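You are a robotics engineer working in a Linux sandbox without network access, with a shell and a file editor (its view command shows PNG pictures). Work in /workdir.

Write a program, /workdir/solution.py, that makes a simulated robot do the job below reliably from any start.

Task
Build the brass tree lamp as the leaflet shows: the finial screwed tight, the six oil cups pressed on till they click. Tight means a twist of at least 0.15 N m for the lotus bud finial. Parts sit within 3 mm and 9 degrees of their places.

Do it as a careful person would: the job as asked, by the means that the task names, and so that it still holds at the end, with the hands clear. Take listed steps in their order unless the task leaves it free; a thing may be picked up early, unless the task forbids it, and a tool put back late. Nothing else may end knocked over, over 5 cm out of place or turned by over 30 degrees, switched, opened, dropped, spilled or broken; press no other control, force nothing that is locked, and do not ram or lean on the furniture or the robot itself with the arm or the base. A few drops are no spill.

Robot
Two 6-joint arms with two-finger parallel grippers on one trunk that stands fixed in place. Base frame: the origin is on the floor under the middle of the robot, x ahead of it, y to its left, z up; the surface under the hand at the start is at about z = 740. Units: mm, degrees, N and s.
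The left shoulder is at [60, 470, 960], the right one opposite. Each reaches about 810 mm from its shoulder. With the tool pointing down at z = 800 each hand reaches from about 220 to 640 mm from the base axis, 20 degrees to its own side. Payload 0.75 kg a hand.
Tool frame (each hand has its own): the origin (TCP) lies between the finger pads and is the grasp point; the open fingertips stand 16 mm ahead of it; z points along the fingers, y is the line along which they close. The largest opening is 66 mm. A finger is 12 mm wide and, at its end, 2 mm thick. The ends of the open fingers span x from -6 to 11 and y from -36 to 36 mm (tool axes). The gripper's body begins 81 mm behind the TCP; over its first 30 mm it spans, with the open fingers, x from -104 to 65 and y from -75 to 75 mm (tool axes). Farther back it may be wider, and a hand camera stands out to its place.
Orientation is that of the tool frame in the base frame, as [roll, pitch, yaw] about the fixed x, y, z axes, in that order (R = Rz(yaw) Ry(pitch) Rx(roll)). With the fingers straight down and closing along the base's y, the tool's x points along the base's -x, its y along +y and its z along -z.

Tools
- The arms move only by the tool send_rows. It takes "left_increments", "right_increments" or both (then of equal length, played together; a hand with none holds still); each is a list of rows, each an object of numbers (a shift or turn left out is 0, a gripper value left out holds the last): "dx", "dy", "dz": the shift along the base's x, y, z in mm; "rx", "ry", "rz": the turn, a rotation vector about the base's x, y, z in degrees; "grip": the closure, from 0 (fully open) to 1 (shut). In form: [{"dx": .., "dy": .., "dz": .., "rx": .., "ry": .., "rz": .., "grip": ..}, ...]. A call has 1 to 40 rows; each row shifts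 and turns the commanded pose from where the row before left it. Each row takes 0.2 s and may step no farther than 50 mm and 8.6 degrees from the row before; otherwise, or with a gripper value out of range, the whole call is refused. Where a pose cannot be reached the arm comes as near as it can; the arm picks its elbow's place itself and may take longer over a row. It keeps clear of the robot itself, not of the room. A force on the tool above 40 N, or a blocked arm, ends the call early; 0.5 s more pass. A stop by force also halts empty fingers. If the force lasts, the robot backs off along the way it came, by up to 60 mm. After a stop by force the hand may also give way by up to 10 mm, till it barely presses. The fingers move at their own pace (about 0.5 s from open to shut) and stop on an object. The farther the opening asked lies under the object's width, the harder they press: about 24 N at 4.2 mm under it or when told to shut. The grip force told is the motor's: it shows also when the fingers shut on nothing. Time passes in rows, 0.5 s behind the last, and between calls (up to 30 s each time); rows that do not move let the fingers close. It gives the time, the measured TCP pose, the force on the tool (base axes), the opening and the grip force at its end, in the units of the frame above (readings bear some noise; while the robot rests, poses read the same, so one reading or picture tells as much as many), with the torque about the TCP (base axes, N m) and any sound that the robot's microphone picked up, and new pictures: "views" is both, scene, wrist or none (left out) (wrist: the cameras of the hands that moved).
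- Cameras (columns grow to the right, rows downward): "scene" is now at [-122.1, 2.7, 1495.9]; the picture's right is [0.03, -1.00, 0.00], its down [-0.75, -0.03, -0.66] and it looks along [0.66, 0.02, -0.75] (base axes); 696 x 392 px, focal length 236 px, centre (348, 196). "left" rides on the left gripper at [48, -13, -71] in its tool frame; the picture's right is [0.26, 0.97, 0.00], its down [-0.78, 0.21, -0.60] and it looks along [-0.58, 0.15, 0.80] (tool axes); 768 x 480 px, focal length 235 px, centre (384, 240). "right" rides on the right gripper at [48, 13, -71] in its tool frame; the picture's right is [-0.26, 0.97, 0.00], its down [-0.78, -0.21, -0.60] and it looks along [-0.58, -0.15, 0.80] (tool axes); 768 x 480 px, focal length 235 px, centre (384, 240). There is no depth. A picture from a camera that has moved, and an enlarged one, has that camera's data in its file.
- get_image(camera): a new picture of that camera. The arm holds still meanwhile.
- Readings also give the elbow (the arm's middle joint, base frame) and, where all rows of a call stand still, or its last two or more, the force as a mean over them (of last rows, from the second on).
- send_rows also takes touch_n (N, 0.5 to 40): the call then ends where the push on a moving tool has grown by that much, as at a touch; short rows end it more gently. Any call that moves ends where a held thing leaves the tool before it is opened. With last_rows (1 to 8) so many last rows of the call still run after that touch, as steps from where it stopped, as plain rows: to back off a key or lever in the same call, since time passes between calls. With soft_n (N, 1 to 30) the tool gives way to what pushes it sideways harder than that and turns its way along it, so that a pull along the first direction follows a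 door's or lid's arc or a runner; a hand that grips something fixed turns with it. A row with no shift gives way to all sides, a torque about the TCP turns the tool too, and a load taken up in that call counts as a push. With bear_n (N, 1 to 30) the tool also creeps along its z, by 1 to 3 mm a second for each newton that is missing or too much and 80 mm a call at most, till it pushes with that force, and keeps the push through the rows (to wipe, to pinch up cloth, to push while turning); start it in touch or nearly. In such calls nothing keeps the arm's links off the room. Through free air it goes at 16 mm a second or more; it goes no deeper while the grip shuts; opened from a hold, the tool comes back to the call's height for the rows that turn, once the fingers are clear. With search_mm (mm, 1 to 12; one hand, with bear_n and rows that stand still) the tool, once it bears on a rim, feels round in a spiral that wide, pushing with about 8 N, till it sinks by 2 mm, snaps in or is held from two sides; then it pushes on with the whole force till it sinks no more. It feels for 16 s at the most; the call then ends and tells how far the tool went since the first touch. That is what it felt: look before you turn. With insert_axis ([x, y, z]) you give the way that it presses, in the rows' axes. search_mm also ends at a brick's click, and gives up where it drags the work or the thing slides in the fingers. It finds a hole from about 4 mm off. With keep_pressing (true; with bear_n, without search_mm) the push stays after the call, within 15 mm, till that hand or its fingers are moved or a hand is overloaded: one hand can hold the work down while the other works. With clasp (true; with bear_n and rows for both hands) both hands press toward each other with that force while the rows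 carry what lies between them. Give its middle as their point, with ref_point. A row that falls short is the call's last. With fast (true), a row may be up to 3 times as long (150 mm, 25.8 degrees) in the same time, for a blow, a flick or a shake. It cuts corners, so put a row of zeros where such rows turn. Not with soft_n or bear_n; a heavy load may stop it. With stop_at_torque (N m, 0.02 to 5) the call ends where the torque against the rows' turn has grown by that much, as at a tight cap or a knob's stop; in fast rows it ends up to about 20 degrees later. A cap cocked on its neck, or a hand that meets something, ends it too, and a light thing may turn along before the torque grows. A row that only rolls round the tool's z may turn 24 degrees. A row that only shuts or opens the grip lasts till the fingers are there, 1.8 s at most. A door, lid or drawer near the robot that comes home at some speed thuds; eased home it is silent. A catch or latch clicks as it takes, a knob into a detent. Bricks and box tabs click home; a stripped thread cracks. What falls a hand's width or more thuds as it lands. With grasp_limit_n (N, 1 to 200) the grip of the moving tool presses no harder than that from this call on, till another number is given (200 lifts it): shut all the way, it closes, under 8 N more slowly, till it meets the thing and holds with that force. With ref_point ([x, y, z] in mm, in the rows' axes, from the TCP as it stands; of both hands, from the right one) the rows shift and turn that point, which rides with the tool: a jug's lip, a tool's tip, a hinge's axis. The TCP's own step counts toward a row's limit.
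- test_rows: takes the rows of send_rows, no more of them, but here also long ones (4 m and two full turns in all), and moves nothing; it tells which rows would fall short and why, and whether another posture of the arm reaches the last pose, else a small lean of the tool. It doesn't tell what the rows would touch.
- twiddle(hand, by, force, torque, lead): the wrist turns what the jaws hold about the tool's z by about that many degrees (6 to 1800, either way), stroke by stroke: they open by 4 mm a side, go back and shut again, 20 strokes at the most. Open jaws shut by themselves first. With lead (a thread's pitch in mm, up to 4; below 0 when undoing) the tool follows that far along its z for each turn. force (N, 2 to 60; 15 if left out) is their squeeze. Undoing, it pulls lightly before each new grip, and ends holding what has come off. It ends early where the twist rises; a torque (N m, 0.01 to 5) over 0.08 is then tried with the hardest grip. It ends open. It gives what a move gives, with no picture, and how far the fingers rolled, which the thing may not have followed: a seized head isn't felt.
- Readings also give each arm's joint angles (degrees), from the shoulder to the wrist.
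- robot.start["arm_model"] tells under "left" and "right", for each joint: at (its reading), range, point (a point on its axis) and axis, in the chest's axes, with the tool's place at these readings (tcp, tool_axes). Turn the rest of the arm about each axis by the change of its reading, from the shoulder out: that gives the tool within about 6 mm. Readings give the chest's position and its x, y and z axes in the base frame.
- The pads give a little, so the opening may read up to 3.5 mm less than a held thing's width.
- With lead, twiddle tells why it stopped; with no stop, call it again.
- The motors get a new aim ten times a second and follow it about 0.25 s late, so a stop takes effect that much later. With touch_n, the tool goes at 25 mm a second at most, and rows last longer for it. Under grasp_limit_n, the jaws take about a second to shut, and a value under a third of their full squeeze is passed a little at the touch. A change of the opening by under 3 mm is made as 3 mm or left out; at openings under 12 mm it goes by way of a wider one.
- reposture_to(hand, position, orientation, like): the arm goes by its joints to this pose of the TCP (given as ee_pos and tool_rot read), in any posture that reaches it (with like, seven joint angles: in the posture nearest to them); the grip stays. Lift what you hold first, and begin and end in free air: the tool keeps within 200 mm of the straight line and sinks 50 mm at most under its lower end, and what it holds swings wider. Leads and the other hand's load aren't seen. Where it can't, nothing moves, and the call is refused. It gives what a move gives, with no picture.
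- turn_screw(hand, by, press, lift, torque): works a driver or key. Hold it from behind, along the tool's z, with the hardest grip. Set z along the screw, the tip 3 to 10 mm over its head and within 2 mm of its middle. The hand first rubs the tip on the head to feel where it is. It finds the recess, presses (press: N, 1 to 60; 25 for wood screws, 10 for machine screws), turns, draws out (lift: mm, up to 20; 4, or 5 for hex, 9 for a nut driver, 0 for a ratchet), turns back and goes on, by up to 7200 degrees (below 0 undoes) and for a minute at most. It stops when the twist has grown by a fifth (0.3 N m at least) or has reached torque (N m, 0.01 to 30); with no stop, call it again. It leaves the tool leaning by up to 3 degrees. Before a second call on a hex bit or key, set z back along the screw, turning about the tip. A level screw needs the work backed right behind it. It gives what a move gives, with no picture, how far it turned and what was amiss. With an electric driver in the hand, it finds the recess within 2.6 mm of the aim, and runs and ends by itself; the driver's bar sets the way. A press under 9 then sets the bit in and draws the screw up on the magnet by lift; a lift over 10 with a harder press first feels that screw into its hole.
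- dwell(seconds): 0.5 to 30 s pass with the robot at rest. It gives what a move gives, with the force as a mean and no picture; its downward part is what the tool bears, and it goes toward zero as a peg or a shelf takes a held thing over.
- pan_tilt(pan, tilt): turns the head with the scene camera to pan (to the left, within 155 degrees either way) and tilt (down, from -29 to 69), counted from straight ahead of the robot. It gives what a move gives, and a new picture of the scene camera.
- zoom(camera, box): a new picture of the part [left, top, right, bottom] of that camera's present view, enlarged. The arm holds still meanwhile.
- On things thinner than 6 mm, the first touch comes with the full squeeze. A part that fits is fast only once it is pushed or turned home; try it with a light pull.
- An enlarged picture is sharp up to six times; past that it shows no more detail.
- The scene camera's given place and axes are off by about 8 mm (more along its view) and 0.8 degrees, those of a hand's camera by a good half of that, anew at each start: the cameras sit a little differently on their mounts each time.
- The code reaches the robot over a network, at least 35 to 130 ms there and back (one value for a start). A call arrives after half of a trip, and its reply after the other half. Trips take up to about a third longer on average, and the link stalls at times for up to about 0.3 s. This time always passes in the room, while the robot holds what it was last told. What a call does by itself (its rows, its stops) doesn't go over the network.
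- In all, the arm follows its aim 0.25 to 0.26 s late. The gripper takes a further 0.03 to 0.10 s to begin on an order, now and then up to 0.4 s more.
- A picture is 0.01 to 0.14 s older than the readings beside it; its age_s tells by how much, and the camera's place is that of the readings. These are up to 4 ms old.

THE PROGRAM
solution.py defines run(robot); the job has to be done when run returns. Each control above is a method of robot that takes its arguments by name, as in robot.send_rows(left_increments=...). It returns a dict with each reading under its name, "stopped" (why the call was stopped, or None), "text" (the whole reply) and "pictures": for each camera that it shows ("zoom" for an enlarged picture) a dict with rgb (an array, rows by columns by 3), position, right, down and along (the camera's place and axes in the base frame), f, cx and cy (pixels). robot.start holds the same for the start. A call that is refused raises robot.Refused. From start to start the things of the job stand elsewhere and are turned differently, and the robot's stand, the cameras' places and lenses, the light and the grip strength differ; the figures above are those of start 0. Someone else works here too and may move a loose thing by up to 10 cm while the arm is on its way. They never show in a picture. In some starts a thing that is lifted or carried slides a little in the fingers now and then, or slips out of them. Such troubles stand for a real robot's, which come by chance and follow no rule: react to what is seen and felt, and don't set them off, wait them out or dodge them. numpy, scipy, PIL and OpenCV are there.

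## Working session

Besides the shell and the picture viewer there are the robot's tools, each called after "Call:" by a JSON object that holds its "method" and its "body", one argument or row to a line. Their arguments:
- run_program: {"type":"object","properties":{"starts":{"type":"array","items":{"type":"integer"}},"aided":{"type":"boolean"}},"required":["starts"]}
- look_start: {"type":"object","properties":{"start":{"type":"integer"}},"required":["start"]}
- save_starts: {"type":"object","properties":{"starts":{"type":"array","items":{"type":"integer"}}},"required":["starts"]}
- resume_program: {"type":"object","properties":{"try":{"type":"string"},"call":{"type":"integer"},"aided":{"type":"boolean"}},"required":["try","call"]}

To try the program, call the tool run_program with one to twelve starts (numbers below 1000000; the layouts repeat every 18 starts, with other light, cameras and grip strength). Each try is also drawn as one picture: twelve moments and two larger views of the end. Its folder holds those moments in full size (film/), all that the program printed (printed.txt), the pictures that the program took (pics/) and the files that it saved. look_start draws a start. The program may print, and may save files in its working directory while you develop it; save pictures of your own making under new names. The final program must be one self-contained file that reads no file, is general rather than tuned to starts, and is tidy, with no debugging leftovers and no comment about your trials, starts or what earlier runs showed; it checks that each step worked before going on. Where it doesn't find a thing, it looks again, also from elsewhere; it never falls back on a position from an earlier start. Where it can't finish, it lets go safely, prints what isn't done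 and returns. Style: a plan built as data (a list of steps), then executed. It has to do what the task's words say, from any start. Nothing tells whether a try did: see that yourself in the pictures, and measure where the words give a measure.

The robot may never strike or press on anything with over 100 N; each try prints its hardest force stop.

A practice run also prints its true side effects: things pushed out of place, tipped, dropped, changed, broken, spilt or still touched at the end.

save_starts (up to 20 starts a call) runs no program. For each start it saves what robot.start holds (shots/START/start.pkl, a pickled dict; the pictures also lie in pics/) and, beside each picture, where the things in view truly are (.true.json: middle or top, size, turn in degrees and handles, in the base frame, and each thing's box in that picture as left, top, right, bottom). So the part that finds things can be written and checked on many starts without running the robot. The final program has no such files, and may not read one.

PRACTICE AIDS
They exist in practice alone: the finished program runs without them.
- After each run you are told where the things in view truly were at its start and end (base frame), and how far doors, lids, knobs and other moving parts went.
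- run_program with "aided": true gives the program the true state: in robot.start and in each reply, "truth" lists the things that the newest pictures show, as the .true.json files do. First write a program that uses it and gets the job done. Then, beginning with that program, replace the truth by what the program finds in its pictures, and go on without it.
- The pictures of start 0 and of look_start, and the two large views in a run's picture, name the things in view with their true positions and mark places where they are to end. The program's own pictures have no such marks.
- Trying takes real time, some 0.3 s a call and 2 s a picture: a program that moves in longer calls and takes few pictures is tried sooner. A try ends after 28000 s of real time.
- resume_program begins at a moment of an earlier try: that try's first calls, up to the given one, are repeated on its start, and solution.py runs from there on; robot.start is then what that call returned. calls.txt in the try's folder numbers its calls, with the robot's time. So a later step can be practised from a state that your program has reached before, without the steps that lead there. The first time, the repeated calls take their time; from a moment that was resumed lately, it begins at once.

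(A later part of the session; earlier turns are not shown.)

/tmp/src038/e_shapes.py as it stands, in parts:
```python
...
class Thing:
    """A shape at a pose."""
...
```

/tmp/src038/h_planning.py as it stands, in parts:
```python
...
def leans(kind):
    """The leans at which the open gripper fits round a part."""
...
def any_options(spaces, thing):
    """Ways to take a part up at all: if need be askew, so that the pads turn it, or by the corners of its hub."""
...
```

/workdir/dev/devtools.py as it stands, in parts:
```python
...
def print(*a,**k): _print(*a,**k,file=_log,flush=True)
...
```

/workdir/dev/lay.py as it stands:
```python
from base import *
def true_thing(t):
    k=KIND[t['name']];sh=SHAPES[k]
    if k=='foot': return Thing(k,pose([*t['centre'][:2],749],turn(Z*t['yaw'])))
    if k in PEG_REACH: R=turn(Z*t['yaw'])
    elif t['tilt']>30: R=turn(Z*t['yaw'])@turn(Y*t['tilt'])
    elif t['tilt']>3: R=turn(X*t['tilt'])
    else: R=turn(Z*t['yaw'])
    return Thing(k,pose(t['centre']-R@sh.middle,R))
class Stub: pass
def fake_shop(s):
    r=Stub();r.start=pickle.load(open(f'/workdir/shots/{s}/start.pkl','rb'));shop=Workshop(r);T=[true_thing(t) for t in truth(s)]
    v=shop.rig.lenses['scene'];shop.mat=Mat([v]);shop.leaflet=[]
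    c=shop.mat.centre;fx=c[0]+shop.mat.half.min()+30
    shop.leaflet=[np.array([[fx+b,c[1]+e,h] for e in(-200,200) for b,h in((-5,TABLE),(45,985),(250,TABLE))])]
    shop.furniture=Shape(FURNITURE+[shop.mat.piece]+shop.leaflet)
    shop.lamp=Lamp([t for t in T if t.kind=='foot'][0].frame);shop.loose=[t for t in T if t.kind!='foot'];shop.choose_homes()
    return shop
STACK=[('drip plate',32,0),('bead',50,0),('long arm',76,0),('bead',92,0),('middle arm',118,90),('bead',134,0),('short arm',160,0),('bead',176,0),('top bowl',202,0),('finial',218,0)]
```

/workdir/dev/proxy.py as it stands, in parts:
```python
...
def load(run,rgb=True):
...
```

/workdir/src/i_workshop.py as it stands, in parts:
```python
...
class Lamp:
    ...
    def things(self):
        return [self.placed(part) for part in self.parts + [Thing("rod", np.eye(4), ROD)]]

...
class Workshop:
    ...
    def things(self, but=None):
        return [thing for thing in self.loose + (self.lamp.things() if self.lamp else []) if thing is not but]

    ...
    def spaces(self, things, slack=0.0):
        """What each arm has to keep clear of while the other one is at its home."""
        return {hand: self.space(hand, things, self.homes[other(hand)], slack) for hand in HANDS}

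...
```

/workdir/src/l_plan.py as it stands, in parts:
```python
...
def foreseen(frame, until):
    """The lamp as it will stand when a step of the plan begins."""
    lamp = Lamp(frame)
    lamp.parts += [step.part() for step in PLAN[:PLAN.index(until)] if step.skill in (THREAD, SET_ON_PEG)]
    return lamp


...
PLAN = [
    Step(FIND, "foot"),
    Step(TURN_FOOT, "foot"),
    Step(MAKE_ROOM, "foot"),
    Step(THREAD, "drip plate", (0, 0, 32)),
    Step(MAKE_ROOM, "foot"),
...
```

```bash
cd /workdir; cat src/e_shapes.py dev/mc.py; grep BAD /tmp/mc0.txt | head -50
```

```text
# ---------------------------------------------------------------- shapes
# Every shape is a set of convex pieces. A part's z runs up the lamp's axis from its underside.

def ring(radius, height, count):
    angles = np.arange(count) * 2 * np.pi / count
    return np.column_stack([radius * np.cos(angles), radius * np.sin(angles), np.full(count, height)])


def lathe(*profile, count=24):
    return np.concatenate([ring(radius, height, count) for radius, height in profile])


def block(xs, ys, zs):
    return np.array([[x, y, z] for x in xs for y in ys for z in zs], float)


def tube(start, end, radius):
    along = unit(np.subtract(end, start))
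    across = unit(np.cross(along, X if abs(along[0]) < 0.1 else Y))
    circle = ring(radius, 0, 10)[:, :2] @ np.array([across, np.cross(along, across)])
    return np.concatenate([circle + start, circle + end])


def surface_points(piece, spacing):
    """Points all over a convex piece, about that far apart."""
    points = []
    for a, b, c in piece[ConvexHull(piece).simplices]:
        count = int(2 * max(length(b - a), length(c - a), length(c - b)) / spacing) + 1
        i, j = np.nonzero(np.add.outer(np.arange(count + 1), np.arange(count + 1)) <= count)
        points.append(a + np.outer(i, b - a) / count + np.outer(j, c - a) / count)
    points = np.concatenate([piece] + points)
    return points[np.unique(np.floor(points / spacing + 0.5), axis=0, return_index=True)[1]]


class Shape:
    def __init__(self, pieces, rests=(0,), rough=0.0, dish=False, spacing=4.0):
        """rests: the tilts at which it can lie (see tipped); rough: how far lobes and facets stray from it;
        dish: the first piece is open at the top; spacing: of the points on its surface."""
        self.pieces, self.rests, self.rough, self.dish, self.spacing = pieces, rests, rough, dish, spacing
        self.corners = np.concatenate(pieces)
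        self.low, self.high = self.corners.min(axis=0), self.corners.max(axis=0)
        self.height = self.high[2]
        self.middle = Z * self.height / 2
        self.radius = np.linalg.norm(self.corners - self.middle, axis=1).max()

    @cached_property
    def points(self):
        sets = [surface_points(piece, self.spacing) for piece in self.pieces]
        if self.dish:
            rim, out = sets[0][:, 2].max(), np.hypot(sets[0][:, 0], sets[0][:, 1])
            sets[0][(sets[0][:, 2] > rim - 0.1) & (out < out.max() - 9), 2] = 2.0
        return np.concatenate(sets + [self.corners])

    @cached_property
    def planes(self):
        sets = [np.unique(ConvexHull(piece).equations.round(4), axis=0) for piece in self.pieces]
        return np.concatenate(sets), np.cumsum([0] + [len(planes) for planes in sets[:-1]])

    def distances(self, points):
        """How far each point is from each piece; a little too small beside edges, negative inside."""
        planes, starts = self.planes
        return np.maximum.reduceat(points @ planes[:, :3].T + planes[:, 3], starts, axis=1)


ARM_END = (((4.5, 8.5), (10, 13.3), (10, 16)), ((3.3, 16), (3.3, 23.5), (2.2, 25)))  # a dish and its peg


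def cross_arm(reach):
    pieces = [block((-12, 12), (-12, 12), (0, 16))]
    stretch = (reach - 12) / 43.5
    bends = [(12, 10.8), (12 + 9 * stretch, 11.2), (12 + 26 * stretch, 4.1), (reach - 8 * stretch, 3.9),
             (reach, 9)]
    for side in (1, -1):
        pieces += [tube((side * x0, 0, z0), (side * x1, 0, z1), 3.3)
                   for (x0, z0), (x1, z1) in zip(bends, bends[1:])]
        pieces += [lathe(*profile, count=16) + X * side * reach for profile in ARM_END]
    return Shape(pieces, (0, 90, -90, 137, -137))


PEG_REACH = {"long arm": 103.5, "middle arm": 79.5, "short arm": 55.5}
SHAPES = {
    "foot": Shape([lathe((63, 0), (63, 3), (57, 7.5), (42, 13), count=48), lathe((42, 13), (20, 21)),
                   lathe((20, 21), (13, 28)), lathe((14.5, 28), (14.5, 32))], rough=0.3, spacing=6.0),
    "drip plate": Shape([lathe((48, 0), (56, 11), count=40), lathe((11.7, 2), (11.7, 18))], rough=1.3, dish=True),
    "bead": Shape([lathe((10.8, 0), (11.8, 0.8), (11.8, 3), (10.2, 5)),
                   lathe((10.2, 5), (13.4, 8.8), (13.4, 17.2), (10.2, 21)),
                   lathe((10.2, 21), (11.8, 23), (11.8, 25.2), (10.8, 26))], (0, 90)),
    "top bowl": Shape([np.concatenate([lathe((25.5, 0)), lathe((33.8 + 2.3 * np.cos(np.arange(40) * np.pi / 4), 12),
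                                                               count=40)]), lathe((11.2, 2), (11.2, 16))],
                      rough=0.4, dish=True),
    "finial": Shape([lathe((11.2, 0), (11.2, 3), (8, 5.3)),
                     lathe((8, 5.3), (13.2, 13), (13.2, 25), (2.8, 39)),
                     lathe((2.8, 39), (0.8, 46))], (0, 90, 120), rough=0.2),
    "cup": Shape([lathe((11, 0), (11, 1.7), (7.5, 5)), lathe((7.5, 5), (7.5, 9)),
                  lathe((7.5, 9), (15.8, 14.3), (17.8, 17.5), (18.7, 21.5), (18.7, 27.2))],
                 (0, 70, 180), rough=0.2),
    "peg": Shape([lathe(*profile) - Z * 16 for profile in ARM_END]),
    **{kind: cross_arm(reach) for kind, reach in PEG_REACH.items()}}
ROD_HALF, ROD_SHOULDER, STUD_RADIUS, ROD_TOP = 4.5, 211.0, 2.9, 230.0
ROD = Shape([block((-ROD_HALF, ROD_HALF), (-ROD_HALF, ROD_HALF), (32, ROD_SHOULDER)),
             lathe((STUD_RADIUS, ROD_SHOULDER), (STUD_RADIUS, ROD_TOP), count=12)])
FINGER_SECTIONS = (  # z, x from and to, inner and outer face beyond half the opening
    (16, -1, 9, 0, 2.5), (-30, -19, 17, 4.5, 24), (-50, -28, 27, 6.5, 30), (-74, -22, 22, 7, 30))


def tipped(kind, yaw, rest):
    """The axes of a part that lies at a yaw and a tilt; an arm rolls about its length."""
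    return turn(Z * yaw) @ turn((X if kind in PEG_REACH else Y) * rest)


@lru_cache(maxsize=None)
def gripper(hand, width):
    """The fingers (the first four pieces), rail, motor, camera mounts and wrist, in the tool's frame."""
    pieces = []
    for side in (1, -1):
        sections = [block((x0, x1), (side * (width / 2 + inner), side * (width / 2 + outer)), (z,))
                    for z, x0, x1, inner, outer in FINGER_SECTIONS]
        pieces += [np.concatenate(sections[:2]), np.concatenate(sections[1:])]
    outline = [(-40, -113), (-60, -110), (-100, -93), (-111, -97), (-119, -119), (-78, -140), (-40, -135)]
    cube = [(42, -83), (56, -69), (66, -82), (49, -95)]
    return Shape(pieces + [
        np.concatenate([block((-18, 22), (-76, 76), (-72,)), block((-30, 30), (-76, 76), (-96, -104))]),
        block((-41, 22), (-30, 30), (-85, -205)),
        np.array([[x, y, z] for x, z in outline for y in (-25, 25)], float),
        np.array([[x, -SIDE[hand] * y, z] for x, z in cube + [(20, -84), (20, -91)] for y in (2, 25)], float)],
                 spacing=14.0)


class Thing:
    """A shape at a pose."""

    def __init__(self, kind, frame, shape=None):
        self.kind, self.frame, self.shape = kind, frame, shape or SHAPES[kind]

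    @property
    def middle(self):
        return apply(self.frame, self.shape.middle)

    @property
    def tilt(self):
        return angle(self.frame[:3, 2], Z)

    @property
    def side_rest(self):
        """The tilt at which it lies on its side, or 0 if it can't."""
        return (*self.shape.rests, 0)[1]

    @property
    def grasp(self):
        """What it is taken by: an arm that has rolled over offers only the ends of its hub."""
        return "hub" if self.kind in PEG_REACH and self.tilt > 45 else self.kind

    def corners(self):
        return apply(self.frame, self.shape.corners)

    def points(self):
        return apply(self.frame, self.shape.points)
from sim import *
import copy
def perturb(shop,t,rng,mode):
  others=KDTree(np.concatenate([o.points() for o in shop.things(but=t)+shop.blind()]));low=others.data[others.data[:,2]<MAT+45];others=KDTree(low[:,:2])
  for _ in range(100):
    far=rng.uniform(30,100) if mode=='move' else rng.uniform(0,70);spot=t.middle+far*heading(rng.uniform(0,360))
    if mode=='move': axes=turn(Z*rng.uniform(-30,30))@t.frame[:3,:3]
    else: axes=tipped(t.kind,rng.uniform(0,360) if t.kind not in PEG_REACH else bearing(t.frame[:3,0])+rng.uniform(-40,40),rng.choice([r for r in t.shape.rests if r or len(t.shape.rests)==1]))
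    n=Thing(t.kind,shop.mat.lay(t.shape,spot,axes))
    if others.query(n.corners()[:,:2])[0].min()>(8 if mode=='move' else 2) and spot[0]>shop.mat.centre[0]-shop.mat.half.min()-45 and shop.mat.gap(n)>-3 and others.query(spot[:2])[0]>10: return n
for s in sys.argv[2:]:
  rng=np.random.default_rng(int(s)+100*int(sys.argv[1]))
  def hook(shop,st,out):
    C=[t for t in shop.loose if t.kind==st.kind]
    if not C: return
    for mode in ('move','slip'):
      t=C[rng.integers(len(C))];n=perturb(shop,t,rng,mode)
      if n is None: continue
      keep=list(shop.loose);shop.loose=[Thing(o.kind,o.frame) if o.kind!=st.kind else Thing('x',o.frame,o.shape) for o in keep if o is not t]+[n];f0=n.frame.copy();t0=time.time()
      r=get(shop,st);shop.loose=keep
      n.frame=f0
      print('BAD' if 'FAIL' in r else 'ok',s,PLAN.index(st),mode,n.kind,n.middle.round(),round(n.tilt),round(bearing(f0[:3,0])),'lamp',(n.middle-shop.lamp.frame[:3,3])[:2].round(),'inset',round(shop.mat.inset(n.middle)),r,round(time.time()-t0),flush=True)
      if 'FAIL' in r: pickle.dump((s,PLAN.index(st),shop.lamp.frame,[(o.kind,o.frame) for o in keep if o is not t],(n.kind,f0)),open(f'/tmp/mc_{sys.argv[1]}_{s}_{PLAN.index(st)}_{mode}.pkl','wb'))
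  whole(fake_shop(int(s)),hook)
BAD 0 15 slip cup [ 242. -115.  754.] 180 84 lamp [-221. -256.] inset -27 cu:FAIL 3
BAD 0 19 slip cup [ 316. -199.  763.] 180 -7 lamp [-147. -340.] inset 38 cu:FAIL 11
BAD 0 21 slip cup [ 340. -283.  754.] 180 155 lamp [-123. -424.] inset -45 cu:FAIL 8
BAD 1 15 slip cup [ 582. -330.  763.] 180 -178 lamp [  64. -372.] inset 16 cu:FAIL 6
BAD 2 6 slip long arm [434.  89. 760.] 137 28 lamp [-46.  74.] inset 121 lo:FAIL 2
BAD 2 17 slip cup [ 342. -181.  763.] 180 -16 lamp [-138. -196.] inset 31 cu:FAIL 8
BAD 3 15 slip cup [363. 227. 763.] 180 65 lamp [-97. 199.] inset 92 cu:FAIL 3
BAD 3 19 slip cup [343. 214. 763.] 180 10 lamp [-117.  186.] inset 73 cu:FAIL 4
BAD 3 21 slip cup [ 318. -213.  763.] 180 -54 lamp [-142. -241.] inset 58 cu:FAIL 9
BAD 4 17 slip cup [259.  88. 754.] 180 18 lamp [-219.   64.] inset -25 cu:FAIL 4
BAD 4 19 slip cup [256.  45. 754.] 180 -139 lamp [-222.   21.] inset -27 cu:FAIL 3
BAD 4 23 slip cup [ 639. -246.  754.] 180 13 lamp [ 161. -270.] inset -44 cu:FAIL 7
BAD 5 15 slip cup [ 457. -448.  754.] 180 -178 lamp [ -72. -451.] inset -61 cu:FAIL 2
BAD 5 23 slip cup [ 439. -416.  754.] 180 -3 lamp [ -90. -419.] inset -30 cu:FAIL 3
BAD 6 19 slip cup [317.  89. 763.] 180 -137 lamp [-161.  159.] inset 19 cu:FAIL 4
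BAD 7 15 slip cup [ 296. -119.  763.] 180 -171 lamp [ -80. -234.] inset 5 cu:FAIL 5
BAD 8 15 slip cup [ 312. -441.  754.] 180 -20 lamp [-161. -454.] inset -64 cu:FAIL 2
BAD 8 19 slip cup [ 411. -207.  763.] 180 -41 lamp [ -62. -220.] inset 132 cu:FAIL 8
BAD 8 21 slip cup [ 468. -357.  763.] 180 -89 lamp [  -5. -370.] inset 21 cu:FAIL 15
BAD 9 15 slip cup [ 333. -436.  763.] 180 -102 lamp [ -98. -310.] inset 39 cu:FAIL 9
BAD 9 19 slip cup [ 314. -292.  763.] 180 -132 lamp [-117. -166.] inset 35 cu:FAIL 5
BAD 10 19 slip cup [ 481. -387.  763.] 180 16 lamp [   8. -343.] inset 38 cu:FAIL 7
BAD 11 17 slip cup [ 297. -254.  763.] 180 69 lamp [-171. -287.] inset 8 cu:FAIL 7
BAD 11 19 slip cup [ 476. -398.  754.] 180 103 lamp [   8. -431.] inset -35 cu:FAIL 4
BAD 12 15 slip cup [ 330. -413.  763.] 180 -75 lamp [-154. -341.] inset 8 cu:FAIL 9
BAD 12 21 slip cup [ 332. -380.  763.] 180 70 lamp [-152. -308.] inset 41 cu:FAIL 14
BAD 13 19 slip cup [ 355. -229.  763.] 180 -169 lamp [-107. -318.] inset 62 cu:FAIL 11
BAD 14 8 slip middle arm [499.  49. 760.] 137 -21 lamp [ 20. 209.] inset 119 mi:FAIL 0
BAD 14 10 slip short arm [591. 112. 760.] 137 148 lamp [112. 272.] inset 25 sh:FAIL 1
BAD 15 7 slip bead [454. 133. 762.] 90 -82 lamp [-73. 132.] inset 119 be:FAIL 3
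BAD 15 15 slip cup [ 411. -434.  754.] 180 24 lamp [-116. -435.] inset -53 cu:FAIL 2
BAD 15 19 slip cup [ 535. -320.  763.] 180 -21 lamp [   8. -321.] inset 60 cu:FAIL 9
BAD 15 23 slip cup [ 460. -329.  763.] 180 82 lamp [ -67. -330.] inset 51 cu:FAIL 7
BAD 16 15 slip cup [ 488. -271.  763.] 180 89 lamp [  74. -305.] inset 75 cu:FAIL 8
BAD 16 19 slip cup [ 588. -270.  763.] 180 -63 lamp [ 174. -304.] inset 53 cu:FAIL 10
BAD 16 23 slip cup [ 675. -283.  754.] 180 176 lamp [ 261. -317.] inset -34 cu:FAIL 6
```

```bash
cd /workdir; grep -h "closely cup" runs/0[23]*/log.txt | awk '{print}' | grep -E "\] 1[6-8][0-9]\.[0-9] " | head; echo ---; grep -l "^Trouble.*cup" runs/0[23]*/log.txt | wc -l; grep -h "^Trouble.*cup" runs/03*/log.txt | sed 's/ at (.*)):/:/' | sort | uniq -c; echo; grep -h "  choose cup" runs/03[5-9]*/log.txt | wc -l; cat dev/sim.py; cat src/i_workshop.py
```

```text
---
11
     18 Trouble (set a cup on its peg: no cup can be brought to its place
      1 Trouble (set a cup on its peg: stopped in row 1 (right hand): the held thing left the tool; the commanded pose is now the measured one
      1 Trouble (set a cup on its peg: stopped in row 4 (right hand): the held thing left the tool; the commanded pose is now the measured one
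      3 Trouble (set a cup on its peg: stopped in row 5 (right hand): the held thing left the tool; the commanded pose is now the measured one
      1 Trouble (set a cup on its peg: stopped in row 6 (left hand): the held thing left the tool; the commanded pose is now the measured one
      4 Trouble (set a cup on its peg: the cup does not go on its peg
      2 Trouble (set a cup on its peg: the cup is not where it was
      1 Trouble (set a cup on its peg: what was taken for a cup looks different from close by

413
from lay import *
def room(shop,out):
  for thing,lamp in list(in_the_way(shop)):
    p=way_out(shop,thing,lamp)
    for _ in range(3):
      if p is None and thing.kind in PEG_REACH:
        o,m=plan_dragging(shop,thing)
        if o: thing.frame=pulled(thing.frame,*m);out.append('DRAG');p=way_out(shop,thing,lamp)
    out.append(f'ROOM[{thing.kind},{p and round(p.cost,1)}]')
    if p: shop.loose.remove(thing);shop.loose.append(p.via)
def seat_of(shop,st):
    k,h=st.kind,st.place[2]
    return Seat(k,shop.lamp.frame@st.part().frame,*((9,0) if k=='cup' else (ROD_TOP-h,max(ROD_SHOULDER-25-h,0))))
def get(shop,st):
    k=st.kind;seat=seat_of(shop,st);o=k.split()[0][:2]+':'
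    for i in range(5):
        f=choose(shop,seat)
        if not f and k in PEG_REACH:
            t=[t for t in shop.loose if t.kind==k][0];op,m=plan_dragging(shop,t)
            if op: t.frame=pulled(t.frame,*m);o+='D';continue
        if not f: return o+'FAIL'
        shop.loose.remove(f.thing);o+=f"{f.take.hand[0]}{angle(-f.take.tool[:3,2],f.thing.frame[:3,2]):.0f}"+('^' if f.take.above else '')+('(%.0f)'%f.cost if f.cost>9 else '')
        if f.via is None: return o
        shop.loose.append(f.via);o+='>'
    return o+'FAIL'
def tight(shop):
    spaces,plans=shop.spaces([t for t in shop.things() if t.kind!='finial']),[]
    for hand in HANDS:
        cost,tools=plan_strokes(spaces[hand],shop.lamp.frame@pose((0,0,218)))
        if cost<np.inf:
            s=plan_steadying(shop,other(hand),[shop.posture(hand,t) for t in (tools[0],tools[len(tools)//2],tools[-1])])
            plans.append((cost+min(s.cost,30)/3,hand,len(tools),cost,s))
    if not plans: return 'TIGHTFAIL'
    _,h,n,c,s=min(plans,key=lambda p:p[0]);return f'T:{h[0]}{n}({c:.0f},{s.cost:.0f},z{s.tool[2,3]:.0f},l{angle(-s.tool[:3,2],Z):.0f})'
def whole(shop,hook=None):
  t0=time.time();f0=shop.lamp.frame;f0=shop.lamp.frame=pose(f0[:3,3],turn(Z*(45+(bearing(f0[:3,0])-45)%90)));out=[]
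  by=min((0,12,-12,22,-22),key=lambda by:trouble_with_cups(shop,spun(f0,by))+abs(by)/12);shop.lamp.frame=spun(f0,by);out.append(f'turn{by}')
  for st in PLAN:
    if st.skill is MAKE_ROOM: room(shop,out)
    if st.skill is TIGHTEN: shop.lamp.parts[-1].frame=pose(st.place);out.append(tight(shop));shop.lamp.frame=spun(shop.lamp.frame,-5)
    if st.skill is PRESS_HOME:
        cup=shop.lamp.placed(shop.lamp.parts[-1]);c=plan_pressing(shop.spaces([t for t in shop.things() if length(t.middle-cup.middle)>1],SLACK),cup).cost
        if c>8: out.append('PRESS%.0f'%c)
    if st.skill not in(THREAD,SET_ON_PEG): continue
    if hook: hook(shop,st,out)
    if any(t.kind==st.kind for t in shop.loose): out.append(get(shop,st))
    elif not seat_options(shop.spaces(shop.lamp.things()),seat_of(shop,st),all_grasps('cup')): out.append('SEATFAIL')
    shop.lamp.parts.append(st.part())
  return '%.0fs '%(time.time()-t0)+' '.join(out)
if __name__=='__main__':
  for s in sys.argv[1:]: print(s,whole(undump(s,1) if '_' in s else fake_shop(int(s))),flush=True)


# ---------------------------------------------------------------- what is where

STOCK = Counter({"drip plate": 1, "long arm": 1, "middle arm": 1, "short arm": 1, "top bowl": 1,
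                 "cup": 6, "bead": 4, "finial": 1})
PARK = (280, 480, 1080, 0, 0)  # poses of the left tool as x, y, z, azimuth, lean; the right one mirrors them
CALIBRATION_POSES = (
    (240, 450, 900, 50, -20), (460, 400, 870, 20, 55), (540, 190, 1040, 45, 45), (430, 180, 1050, 30, -16),
    (400, 180, 1030, -50, 10), (380, 400, 1030, -50, 10), (540, 440, 870, -120, -20), (570, 380, 870, -100, 55),
    (590, 350, 870, -45, 55), (380, 360, 900, -20, 10), (290, 470, 900, -60, 45))
LOOKOUTS = ((500, 300, 1000, -60, -10), (380, 400, 1020, -30, -15), (330, 200, 1020, -50, -15))


def mirrored(hand, x, y, z, azimuth, lean):
    return pose([x, y * SIDE[hand], z], tool_axes(azimuth * SIDE[hand], lean))


def other(hand):
    return HANDS[1 - HANDS.index(hand)]


class Lamp:
    """The foot, whose x runs square to a face of the rod, and the parts on it, in the foot's frame."""

    def __init__(self, frame):
        self.frame = self.first_frame = frame
        self.parts, self.twist = [Thing("foot", np.eye(4))], 0.0

    def placed(self, part):
        return Thing(part.kind, self.frame @ part.frame, part.shape)

    def things(self):
        return [self.placed(part) for part in self.parts + [Thing("rod", np.eye(4), ROD)]]

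    def part(self, kind):
        return next(part for part in self.parts if part.kind == kind)

    def arms(self):
        return [part for part in self.parts if part.kind in PEG_REACH]

    def peg(self, place):
        """The peg that is nearest to a place."""
        ends = [apply(arm.frame, [side * PEG_REACH[arm.kind], 0, 16]) for arm in self.arms() for side in (1, -1)]
        return Thing("peg", pose(min(ends, key=lambda end: length(end - place))))

    def swing(self, arm, seen):
        """Takes note of how an arm is seen to stand within its play on the rod."""
        arm.frame = pose(arm.frame[:3, 3], turn(Z * (bearing(seen.frame[:3, 0]) - bearing(self.frame[:3, 0]))))
        for cup in self.parts:
            if cup.kind == "cup":
                cup.frame = self.peg(cup.frame[:3, 3]).frame

    def column(self):
        """The foot and the round parts on the rod, as one thing."""
        parts = [part for part in self.parts if part.kind in ("foot", "drip plate", "bead", "finial")]
        return Thing("lamp", self.frame, Shape([apply(part.frame, piece) for part in parts
                                                for piece in part.shape.pieces], rough=0.3))

    def branches(self):
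        return [thing for thing in self.things() if thing.kind in ("top bowl", "cup", *PEG_REACH)]

    @property
    def bare_from(self):
        return max(part.corners()[:, 2].max() for part in self.parts if part.kind != "cup")


class Workshop:
    """The robot with what it knows of the table, the lamp and what its hands hold."""

    def __init__(self, robot):
        self.rig = Rig(robot)
        self.mat = self.lamp = None
        self.furniture, self.mishap = Shape(FURNITURE), False
        self.leaflet, self.loose, self.loads = [], [], dict.fromkeys(HANDS)
        self.homes = {hand: self.posture(hand, mirrored(hand, *PARK)) for hand in HANDS}

    def things(self, but=None):
        return [thing for thing in self.loose + (self.lamp.things() if self.lamp else []) if thing is not but]

    def held(self, hand):
        load = self.loads[hand]
        return Thing(load.kind, self.rig.tool(hand) @ load.frame)

    def missing(self):
        present = self.loose + self.lamp.parts + [load for load in self.loads.values() if load]
        return STOCK - Counter(thing.kind for thing in present)

    # ---- moving about

    def space(self, hand, things, other_at=None, slack=SLACK):
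        bodies = self.rig.bodies(other(hand), other_at)
        return Space(self.rig.arms[hand].chain, hand, things + bodies, self.furniture, slack)

    def spaces(self, things, slack=0.0):
        """What each arm has to keep clear of while the other one is at its home."""
        return {hand: self.space(hand, things, self.homes[other(hand)], slack) for hand in HANDS}

    def path(self, hand, q):
        rig, load, space = self.rig, self.loads[hand], self.space(hand, self.things())
        for margin, pace in ((22, 1.1), (12, 0.7), (5, 0.4)):
            if corners := space.route(rig.joints(hand), q, rig.arms[hand].width, load, margin):
                return rig.sweep(hand, corners, min(pace, 0.8) if load else pace)
        raise Trouble(f"there is no free way for the {hand} arm")

    def posture(self, hand, tool):
        q = self.rig.arms[hand].chain.posture(tool, 6.0)
        if q is None:
            raise Trouble("a pose is out of reach")
        return q

    def go(self, hand, q):
        if np.abs(q - self.rig.joints(hand)).max() > 2.5:
            self.rig.move({hand: self.path(hand, q)})

    def park(self):
        for hand in sorted(HANDS, key=lambda hand: -SIDE[hand] * self.rig.tool(hand)[1, 3]):
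            self.go(hand, self.posture(hand, mirrored(hand, *PARK)))

    def choose_homes(self):
        """Each hand's home is where its camera looks down on the lamp from that arm's side."""
        for hand in HANDS:
            chain, centre = self.rig.arms[hand].chain, self.lamp.frame[:3, 3]
            space, options = Space(chain, hand, self.things(), self.furniture), []
            for swing in range(0, 61, 15):
                azimuth = bearing(centre - chain.shoulder) - SIDE[hand] * swing
                for lean in (25, 35, 45):
                    tool = pose(centre - 270 * heading(azimuth) + Z * 290, tool_axes(azimuth, lean))
                    cost = space.strain([tool], OPEN, least=30) + abs(wrap(azimuth + 70 * SIDE[hand])) / 40
                    options.append(Option(cost + abs(lean - 40) / 30, hand, tool, 0))
            self.homes[hand] = self.posture(hand, min(options).tool)

    def go_home(self, hand):
        self.go(hand, self.homes[hand])
        if not self.loads[hand] and self.rig.arms[hand].width < OPEN - 4:
            self.rig.grip(hand, OPEN)

    def go_homes(self):
        for hand in HANDS:
            self.go_home(hand)

    # ---- looking

    def tiles(self):
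        """Enlarged pictures of the scene camera that cover the table."""
        return [self.rig.zoom("scene", np.array([[x, y, MAT]]), 150) for x in (650, 370) for y in (430, 0, -430)]

    def close_ups(self, points, margin, cameras=HANDS + ("scene",)):
        """Enlarged pictures of some points from the cameras that can see them."""
        views = []
        for camera in cameras:
            lens = self.rig.lens(camera)
            if not all(lens.hides(point) for point in points):
                views.append(self.rig.zoom(camera, points, margin))
        return [view for view in views if view]

    def blind(self):
        return [Thing("leaflet", np.eye(4), Shape([piece], spacing=15.0)) for piece in self.leaflet]

    def find_lamp(self, tiles, helpers):
        self.mat = Mat(tiles)
        self.leaflet = find_leaflet(tiles, self.mat)
        self.furniture = Shape(FURNITURE + [self.mat.piece] + self.leaflet)
        feet = survey(tiles, helpers, [], Counter(["foot"]), self.mat, self.blind())
        if not feet:
            raise Trouble("the lamp's foot is not to be seen")
        self.lamp = Lamp(pose(feet[0].frame[:3, 3], turn(Z * 90)))

    def set_up(self):
        """Calibrates the arms and cameras on the table, and finds everything on it."""
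        rig, self.lamp, self.loose = self.rig, None, []
        rig.move({hand: rig.sweep(hand, [rig.joints(hand) - [0, 9, 0, 0, 0, 0],
                                         self.posture(hand, mirrored(hand, *PARK))]) for hand in HANDS})
        rig.turn_head(0, 50)
        tiles, views = self.tiles(), []
        self.find_lamp(tiles, [])
        for numbers in CALIBRATION_POSES + (PARK,):
            postures = {hand: self.posture(hand, mirrored(hand, *numbers)) for hand in HANDS}
            paths = {hand: self.path(hand, q) for hand, q in postures.items()
                     if self.space(hand, self.things()).gap(q, OPEN) > 25}
            if paths:
                reply = rig.play(paths, rest=2, views="wrist")
                views += [rig.view(hand, reply["pictures"][hand]) for hand in paths]
        agreeing = rig.calibration.fit(tiles, views)
        if min(agreeing.values()) < 5:
            raise Trouble("the cameras can't be brought to agree")
        self.find_lamp(tiles, views)
        self.loose = survey(tiles, views, self.things(), STOCK, self.mat, self.blind())
        self.choose_homes()
        rig.move({hand: self.path(hand, self.homes[hand]) for hand in HANDS})

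    def refresh(self):
        """Forgets the loose parts that are seen to be gone, and looks for all that are missing."""
        tiles, needed = self.tiles(), STOCK - Counter(part.kind for part in self.lamp.parts)
        self.loose = [thing for thing in self.loose if thing.kind in needed]
        for thing in list(self.loose):
            for tile in sharpest(tiles, thing.middle, 1):
                seen, brass, _ = brass_areas(thing, tile, sight(tile, thing, self.things(but=thing)))
                if seen > 250 and brass < 0.5 * seen:
                    self.loose.remove(thing)
        self.loose += survey(tiles, [], self.things(), self.missing(), self.mat, self.blind())

    def look_for(self, kind):
        """The loose parts of a kind; looks from the head, and if there is none, from other places."""
        def known():
            return [thing for thing in self.loose if thing.kind == kind]

        self.refresh()
        if known():
            return known()
        self.park()
        self.refresh()
        for numbers, hand in product(LOOKOUTS, HANDS):
            q = self.posture(hand, mirrored(hand, *numbers))
            if not known() and self.space(hand, self.things()).gap(q, OPEN) > 25:
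                self.go(hand, q)
                self.loose += survey([self.rig.look(hand)], self.tiles(), self.things(), self.missing(), self.mat,
                                     self.blind())
                self.park()
        self.go_homes()
        if not known():
            raise Trouble(f"no {kind} is to be seen")
        return known()

    def rod_marks(self, views, leeway=0, hiding=()):
        """Where the views show the rod; its turn is measured too, within a leeway."""
        lamp = self.lamp
        yaw, marks = sight_rod(lamp.frame, lamp.bare_from, views, lamp.branches() + list(hiding),
                               bearing(lamp.frame[:3, 0]) + np.arange(-leeway, leeway + 0.1, 0.5))
        if marks:
            lamp.frame = pose(lamp.frame[:3, 3], turn(Z * yaw))
        return marks

    def fit_lamp(self, views, reaches, marks=None, more=()):
        """Fits the lamp's place, and more things along with it."""
        lamp, others = self.lamp, self.loose + self.lamp.branches()
        fit = Fit([(lamp.column(), doubt([3, 3, 1], [0.01] * 3))] + list(more), views,
                  others + [Thing("rod", lamp.frame, Shape(ROD.pieces[:1]))] * int(lamp.bare_from < 100), reaches, marks)
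        if DEBUG: print('   lamp',fit.things[0].frame[:3,3],round(bearing(lamp.frame[:3,0]),1),len(views),len(marks or ()),fit.found.round(),fit.sought,fit.values.round(1))
        if fit.found[0] < 0.3 * (fit.sought[0] - 50):
            raise Trouble("the lamp is not where it was")
        lamp.frame = pose(fit.things[0].frame[:3, 3], lamp.frame[:3, :3])
        return fit

    def fit_arms(self, views):
        """Measures how the arms stand; what goes beyond their play is a turn of the whole lamp."""
        lamp = self.lamp
        others = self.loose + [lamp.placed(part) for part in lamp.parts if part.kind not in PEG_REACH]
        fit = Fit([(lamp.placed(arm), doubt([1, 1, 1], [0.4, 0.4, 4])) for arm in lamp.arms()], views, others,
                  (6, 4, 2.5, 1.5))
        if fit.found.sum() < 0.25 * (fit.sought.sum() - 50):
            raise Trouble("the lamp's arms are not where they were")
        if DEBUG: print('   arms',[round(bearing(t.frame[:3,0]),1) for t in fit.things],fit.found.round(),fit.sought,fit.values.round(1))
        swing = np.mean([wrap(bearing(seen.frame[:3, 0]) - bearing(lamp.frame[:3, 0]), 90) for seen in fit.things])
        lamp.frame = spun(lamp.frame, swing if abs(swing) > 4 else 0)
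        for arm, seen in zip(lamp.arms(), fit.things):
            lamp.swing(arm, seen)

    def sight_lamp(self, leeway):
        """Measures the lamp's place and turn, by its arms or else by its rod; returns the pictures of it."""
        lamp = self.lamp
        views = self.close_ups(apply(lamp.frame, [Z * 10, Z * ROD_TOP]), 45)
        for _ in range(3):
            if lamp.arms():
                points = np.concatenate([arm.points() for arm in lamp.arms()])
                by = best_turn(lamp.frame, points[np.hypot(*points.T[:2]) > 40], views, self.loose + [lamp.column()])
                lamp.frame = spun(lamp.frame, by if abs(by) > 5 else 0)
            if length(self.fit_lamp(views, (8, 5, 3, 2)).values[:2]) < 3.5:
                break
        self.fit_lamp(views, (3, 2, 1.2), self.rod_marks(views, 0 if lamp.arms() else leeway))
        if lamp.arms():
            self.fit_arms(views)
        return views

    def check_lamp(self):
        """Sights the lamp, searching the table for it if it has moved."""
        try:
            return self.sight_lamp(8)
        except Trouble:
            tiles = self.tiles()
            evidence = brass_from_above(tiles, self.mat, self.blind())
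            for _ in range(3):
                column = self.lamp.column()
                middle = best_match(column, tiles[0], evidence, TABLE_AREA[0])[1]
                self.lamp.frame = shifted(self.lamp.frame, middle - column.middle)
            self.sight_lamp(45)
            return self.sight_lamp(8)
```

```bash
cd /workdir; for f in $(grep -l "left the tool" runs/03*/log.txt); do echo == $f; grep -A25 "^Trouble.*left the tool" $f | grep "^Trouble\|closely\|relay" | cut -c1-170 | head -4; done 2>/dev/null | head -90
```

```text
== runs/037_start32/log.txt
Trouble (put the short arm on the rod at (0, 0, 160)): stopped in row 6 (left hand): the held thing left the tool; the commanded pose is now the measured one
  relay short arm [580.  89. 762.] left 7.3 [325.  40. 762.] 0 40
   closely short arm ['left', 'right'] [580.6  88.8 761.6] [ 0.8 -0.6 -0.8] 0.6 0.7 [219.] 1460
   closely short arm ['left'] [580.5  88.7 761.2] [-0.1 -0.1 -0.4] 1.6 0.65 [175.] 1091
== runs/037_start33/log.txt
Trouble (set a cup on its peg at (103.5, 0, 92)): stopped in row 5 (right hand): the held thing left the tool; the commanded pose is now the measured one
   closely cup ['left', 'right'] [ 368.3 -333.7  761.9] [-0.7  0.7 -0.8] 0.1 0.84 [183.] 1329
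   closely cup ['right'] [ 368.4 -334.   761.6] [ 0.  -0.4 -0.2] 0.1 0.82 [119.] 722
== runs/037_start46/log.txt
Trouble (put the short arm on the rod at (0, 0, 160)): stopped in row 6 (right hand): the held thing left the tool; the commanded pose is now the measured one
  relay short arm [327. 160. 752.] left 12.3 [385.  70. 762.] 0 20
   closely short arm ['left', 'right', 'scene'] [323.5 161.1 756.1] [-3.1  1.   3.9] 31.2 0.27 [502.] 774
== runs/038_start39/log.txt
Trouble (put the bead on the rod at (0, 0, 50)): stopped in row 5 (left hand): the held thing left the tool; the commanded pose is now the measured one
   closely bead ['left', 'right', 'scene'] [578.8 344.  762. ] [-0.   0.6 -0.2] 2.6 0.75 [283.] 1543
   closely bead ['left', 'right', 'scene'] [579.3 342.9 761.7] [ 0.5 -1.1 -0.3] 0.0 0.76 [256.] 1411
== runs/038_start54/log.txt
Trouble (put the drip plate on the rod at (0, 0, 32)): stopped in row 6 (right hand): the held thing left the tool; the commanded pose is now the measured one
   closely drip plate ['left', 'right', 'scene'] [522.8 -81.  757.5] [ 1.  -0.6 -0.8] 0.1 0.82 [398.] 14915
   closely drip plate ['left', 'right', 'scene'] [523.  -79.5 757. ] [ 0.1  1.5 -0.4] 0.0 0.84 [402.] 10672
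== runs/038_start55/log.txt
Trouble (set a cup on its peg at (103.5, 0, 92)): stopped in row 1 (right hand): the held thing left the tool; the commanded pose is now the measured one
  relay cup [ 598. -338.  764.] right 2.8 [385. -50. 763.] 0 0
   closely cup ['left', 'right', 'scene'] [ 598.  -338.   763.8] [ 0.2  0.1 -0.4] 1.7 0.77 [318.] 2481
   closely cup ['left', 'right', 'scene'] [ 598.2 -338.   763.8] [0.1 0.  0. ] 1.9 0.78 [286.] 2372
== runs/038_start71/log.txt
Trouble (put the long arm on the rod at (0, 0, 76)): stopped in row 1 (right hand): the held thing left the tool; the commanded pose is now the measured one
   closely long arm ['right'] [382.3  88.9 764.6] [-1.   2.7  1.3] 2.3 0.6 [101.] 899
   closely long arm ['right'] [381.8  89.1 764.2] [-0.5  0.2 -0.3] 4.3 0.66 [102.] 996
== runs/038_start906/log.txt
Trouble (set a cup on its peg at (0, 79.5, 134)): stopped in row 5 (right hand): the held thing left the tool; the commanded pose is now the measured one
   closely cup ['right', 'scene'] [ 333.5 -242.7  764.9] [0.7 0.9 0.3] 67.7 0.85 [174.] 1306
   closely cup ['right'] [ 333.9 -242.9  764.6] [ 0.4 -0.3 -0.3] 67.5 0.87 [109.] 913
== runs/039_start45/log.txt
Trouble (set a cup on its peg at (-55.5, 0, 176)): stopped in row 4 (right hand): the held thing left the tool; the commanded pose is now the measured one
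   closely cup ['left', 'right', 'scene'] [ 438.8 -358.4  763.9] [ 0.3 -1.2  1.2] 0.0 0.75 [265.] 2390
   closely cup ['left', 'right', 'scene'] [ 438.5 -358.5  764.1] [-0.3 -0.1  0.2] 0.0 0.85 [214.] 1912
== runs/039_start50/log.txt
Trouble (set a cup on its peg at (0, -79.5, 134)): stopped in row 5 (right hand): the held thing left the tool; the commanded pose is now the measured one
   closely cup ['left', 'right', 'scene'] [ 435.7 -310.1  763.9] [ 1.9 -0.1 -0.5] 67.8 0.88 [324.] 2442
   closely cup ['right', 'scene'] [ 435.7 -309.8  763.6] [ 0.   0.3 -0.3] 66.5 0.88 [193.] 1458
== runs/039_start52/log.txt
Trouble (set a cup on its peg at (103.5, 0, 92)): stopped in row 6 (left hand): the held thing left the tool; the commanded pose is now the measured one
  relay cup [ 298. -113.  756.] right 4.7 [ 430. -140.  764.] 70 -30
   closely cup ['left', 'right', 'scene'] [ 299.6 -113.6  754.8] [ 1.5 -0.3 -0.8] 68.3 0.83 [315.] 2198
   closely cup ['left', 'right', 'scene'] [ 299.7 -113.4  754.9] [0.1 0.2 0.1] 67.4 0.83 [241.] 1474
```

```bash
cd /workdir/dev; export OMP_NUM_THREADS=1; cat > t50.py <<'E'
from sim import *
for k in ('cup','top bowl','drip plate','finial','bead'): print(k,leans(k))
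import glob
for f in ['/tmp/mc_0_3_15_slip.pkl','/tmp/mc_0_8_19_slip.pkl','/tmp/mc_0_16_15_slip.pkl']:
    s,i,fr,loose,(k,f0)=pickle.load(open(f,'rb'))
    shop=fake_shop(int(s));shop.lamp=foreseen(fr,PLAN[i]);shop.loose=[Thing(a,b) for a,b in loose];t=Thing(k,f0);shop.loose.append(t)
    o=any_options(shop.spaces(shop.things(but=t)),t)
    print(f,{k:(round(v.cost,1),v.above) for k,v in o.items()})
E
python3 t50.py
```

```text
cup [-40, -30, -20, -10, 0, 10, 20, 30, 40, 50, 60, 70, 80, 90, 100, 110, 120, 130, 140]
top bowl [-35, -30, -20, -10, 0, 10, 20, 30, 35]
drip plate [-40, -30, -20, -10, 0, 10, 20, 30, 40, 50, 60, 70]
finial [-40, -30, -20, -10, 0, 10, 20, 30, 40, 50, 60, 70, 80, 90, 100, 110, 120, 130, 140]
bead [-40, -30, -20, -10, 0, 10, 20, 30, 40, 50, 60, 70, 80, 90, 100, 110, 120, 130, 140]
/tmp/mc_0_3_15_slip.pkl {('left', 140): (np.float64(5.7), 6.5)}
/tmp/mc_0_8_19_slip.pkl {('right', 130): (np.float64(7.9), 6.5), ('right', 140): (np.float64(5.7), 6.5)}
/tmp/mc_0_16_15_slip.pkl {('right', 130): (np.float64(7.6), 6.5), ('right', 140): (np.float64(5.8), 6.5)}
```

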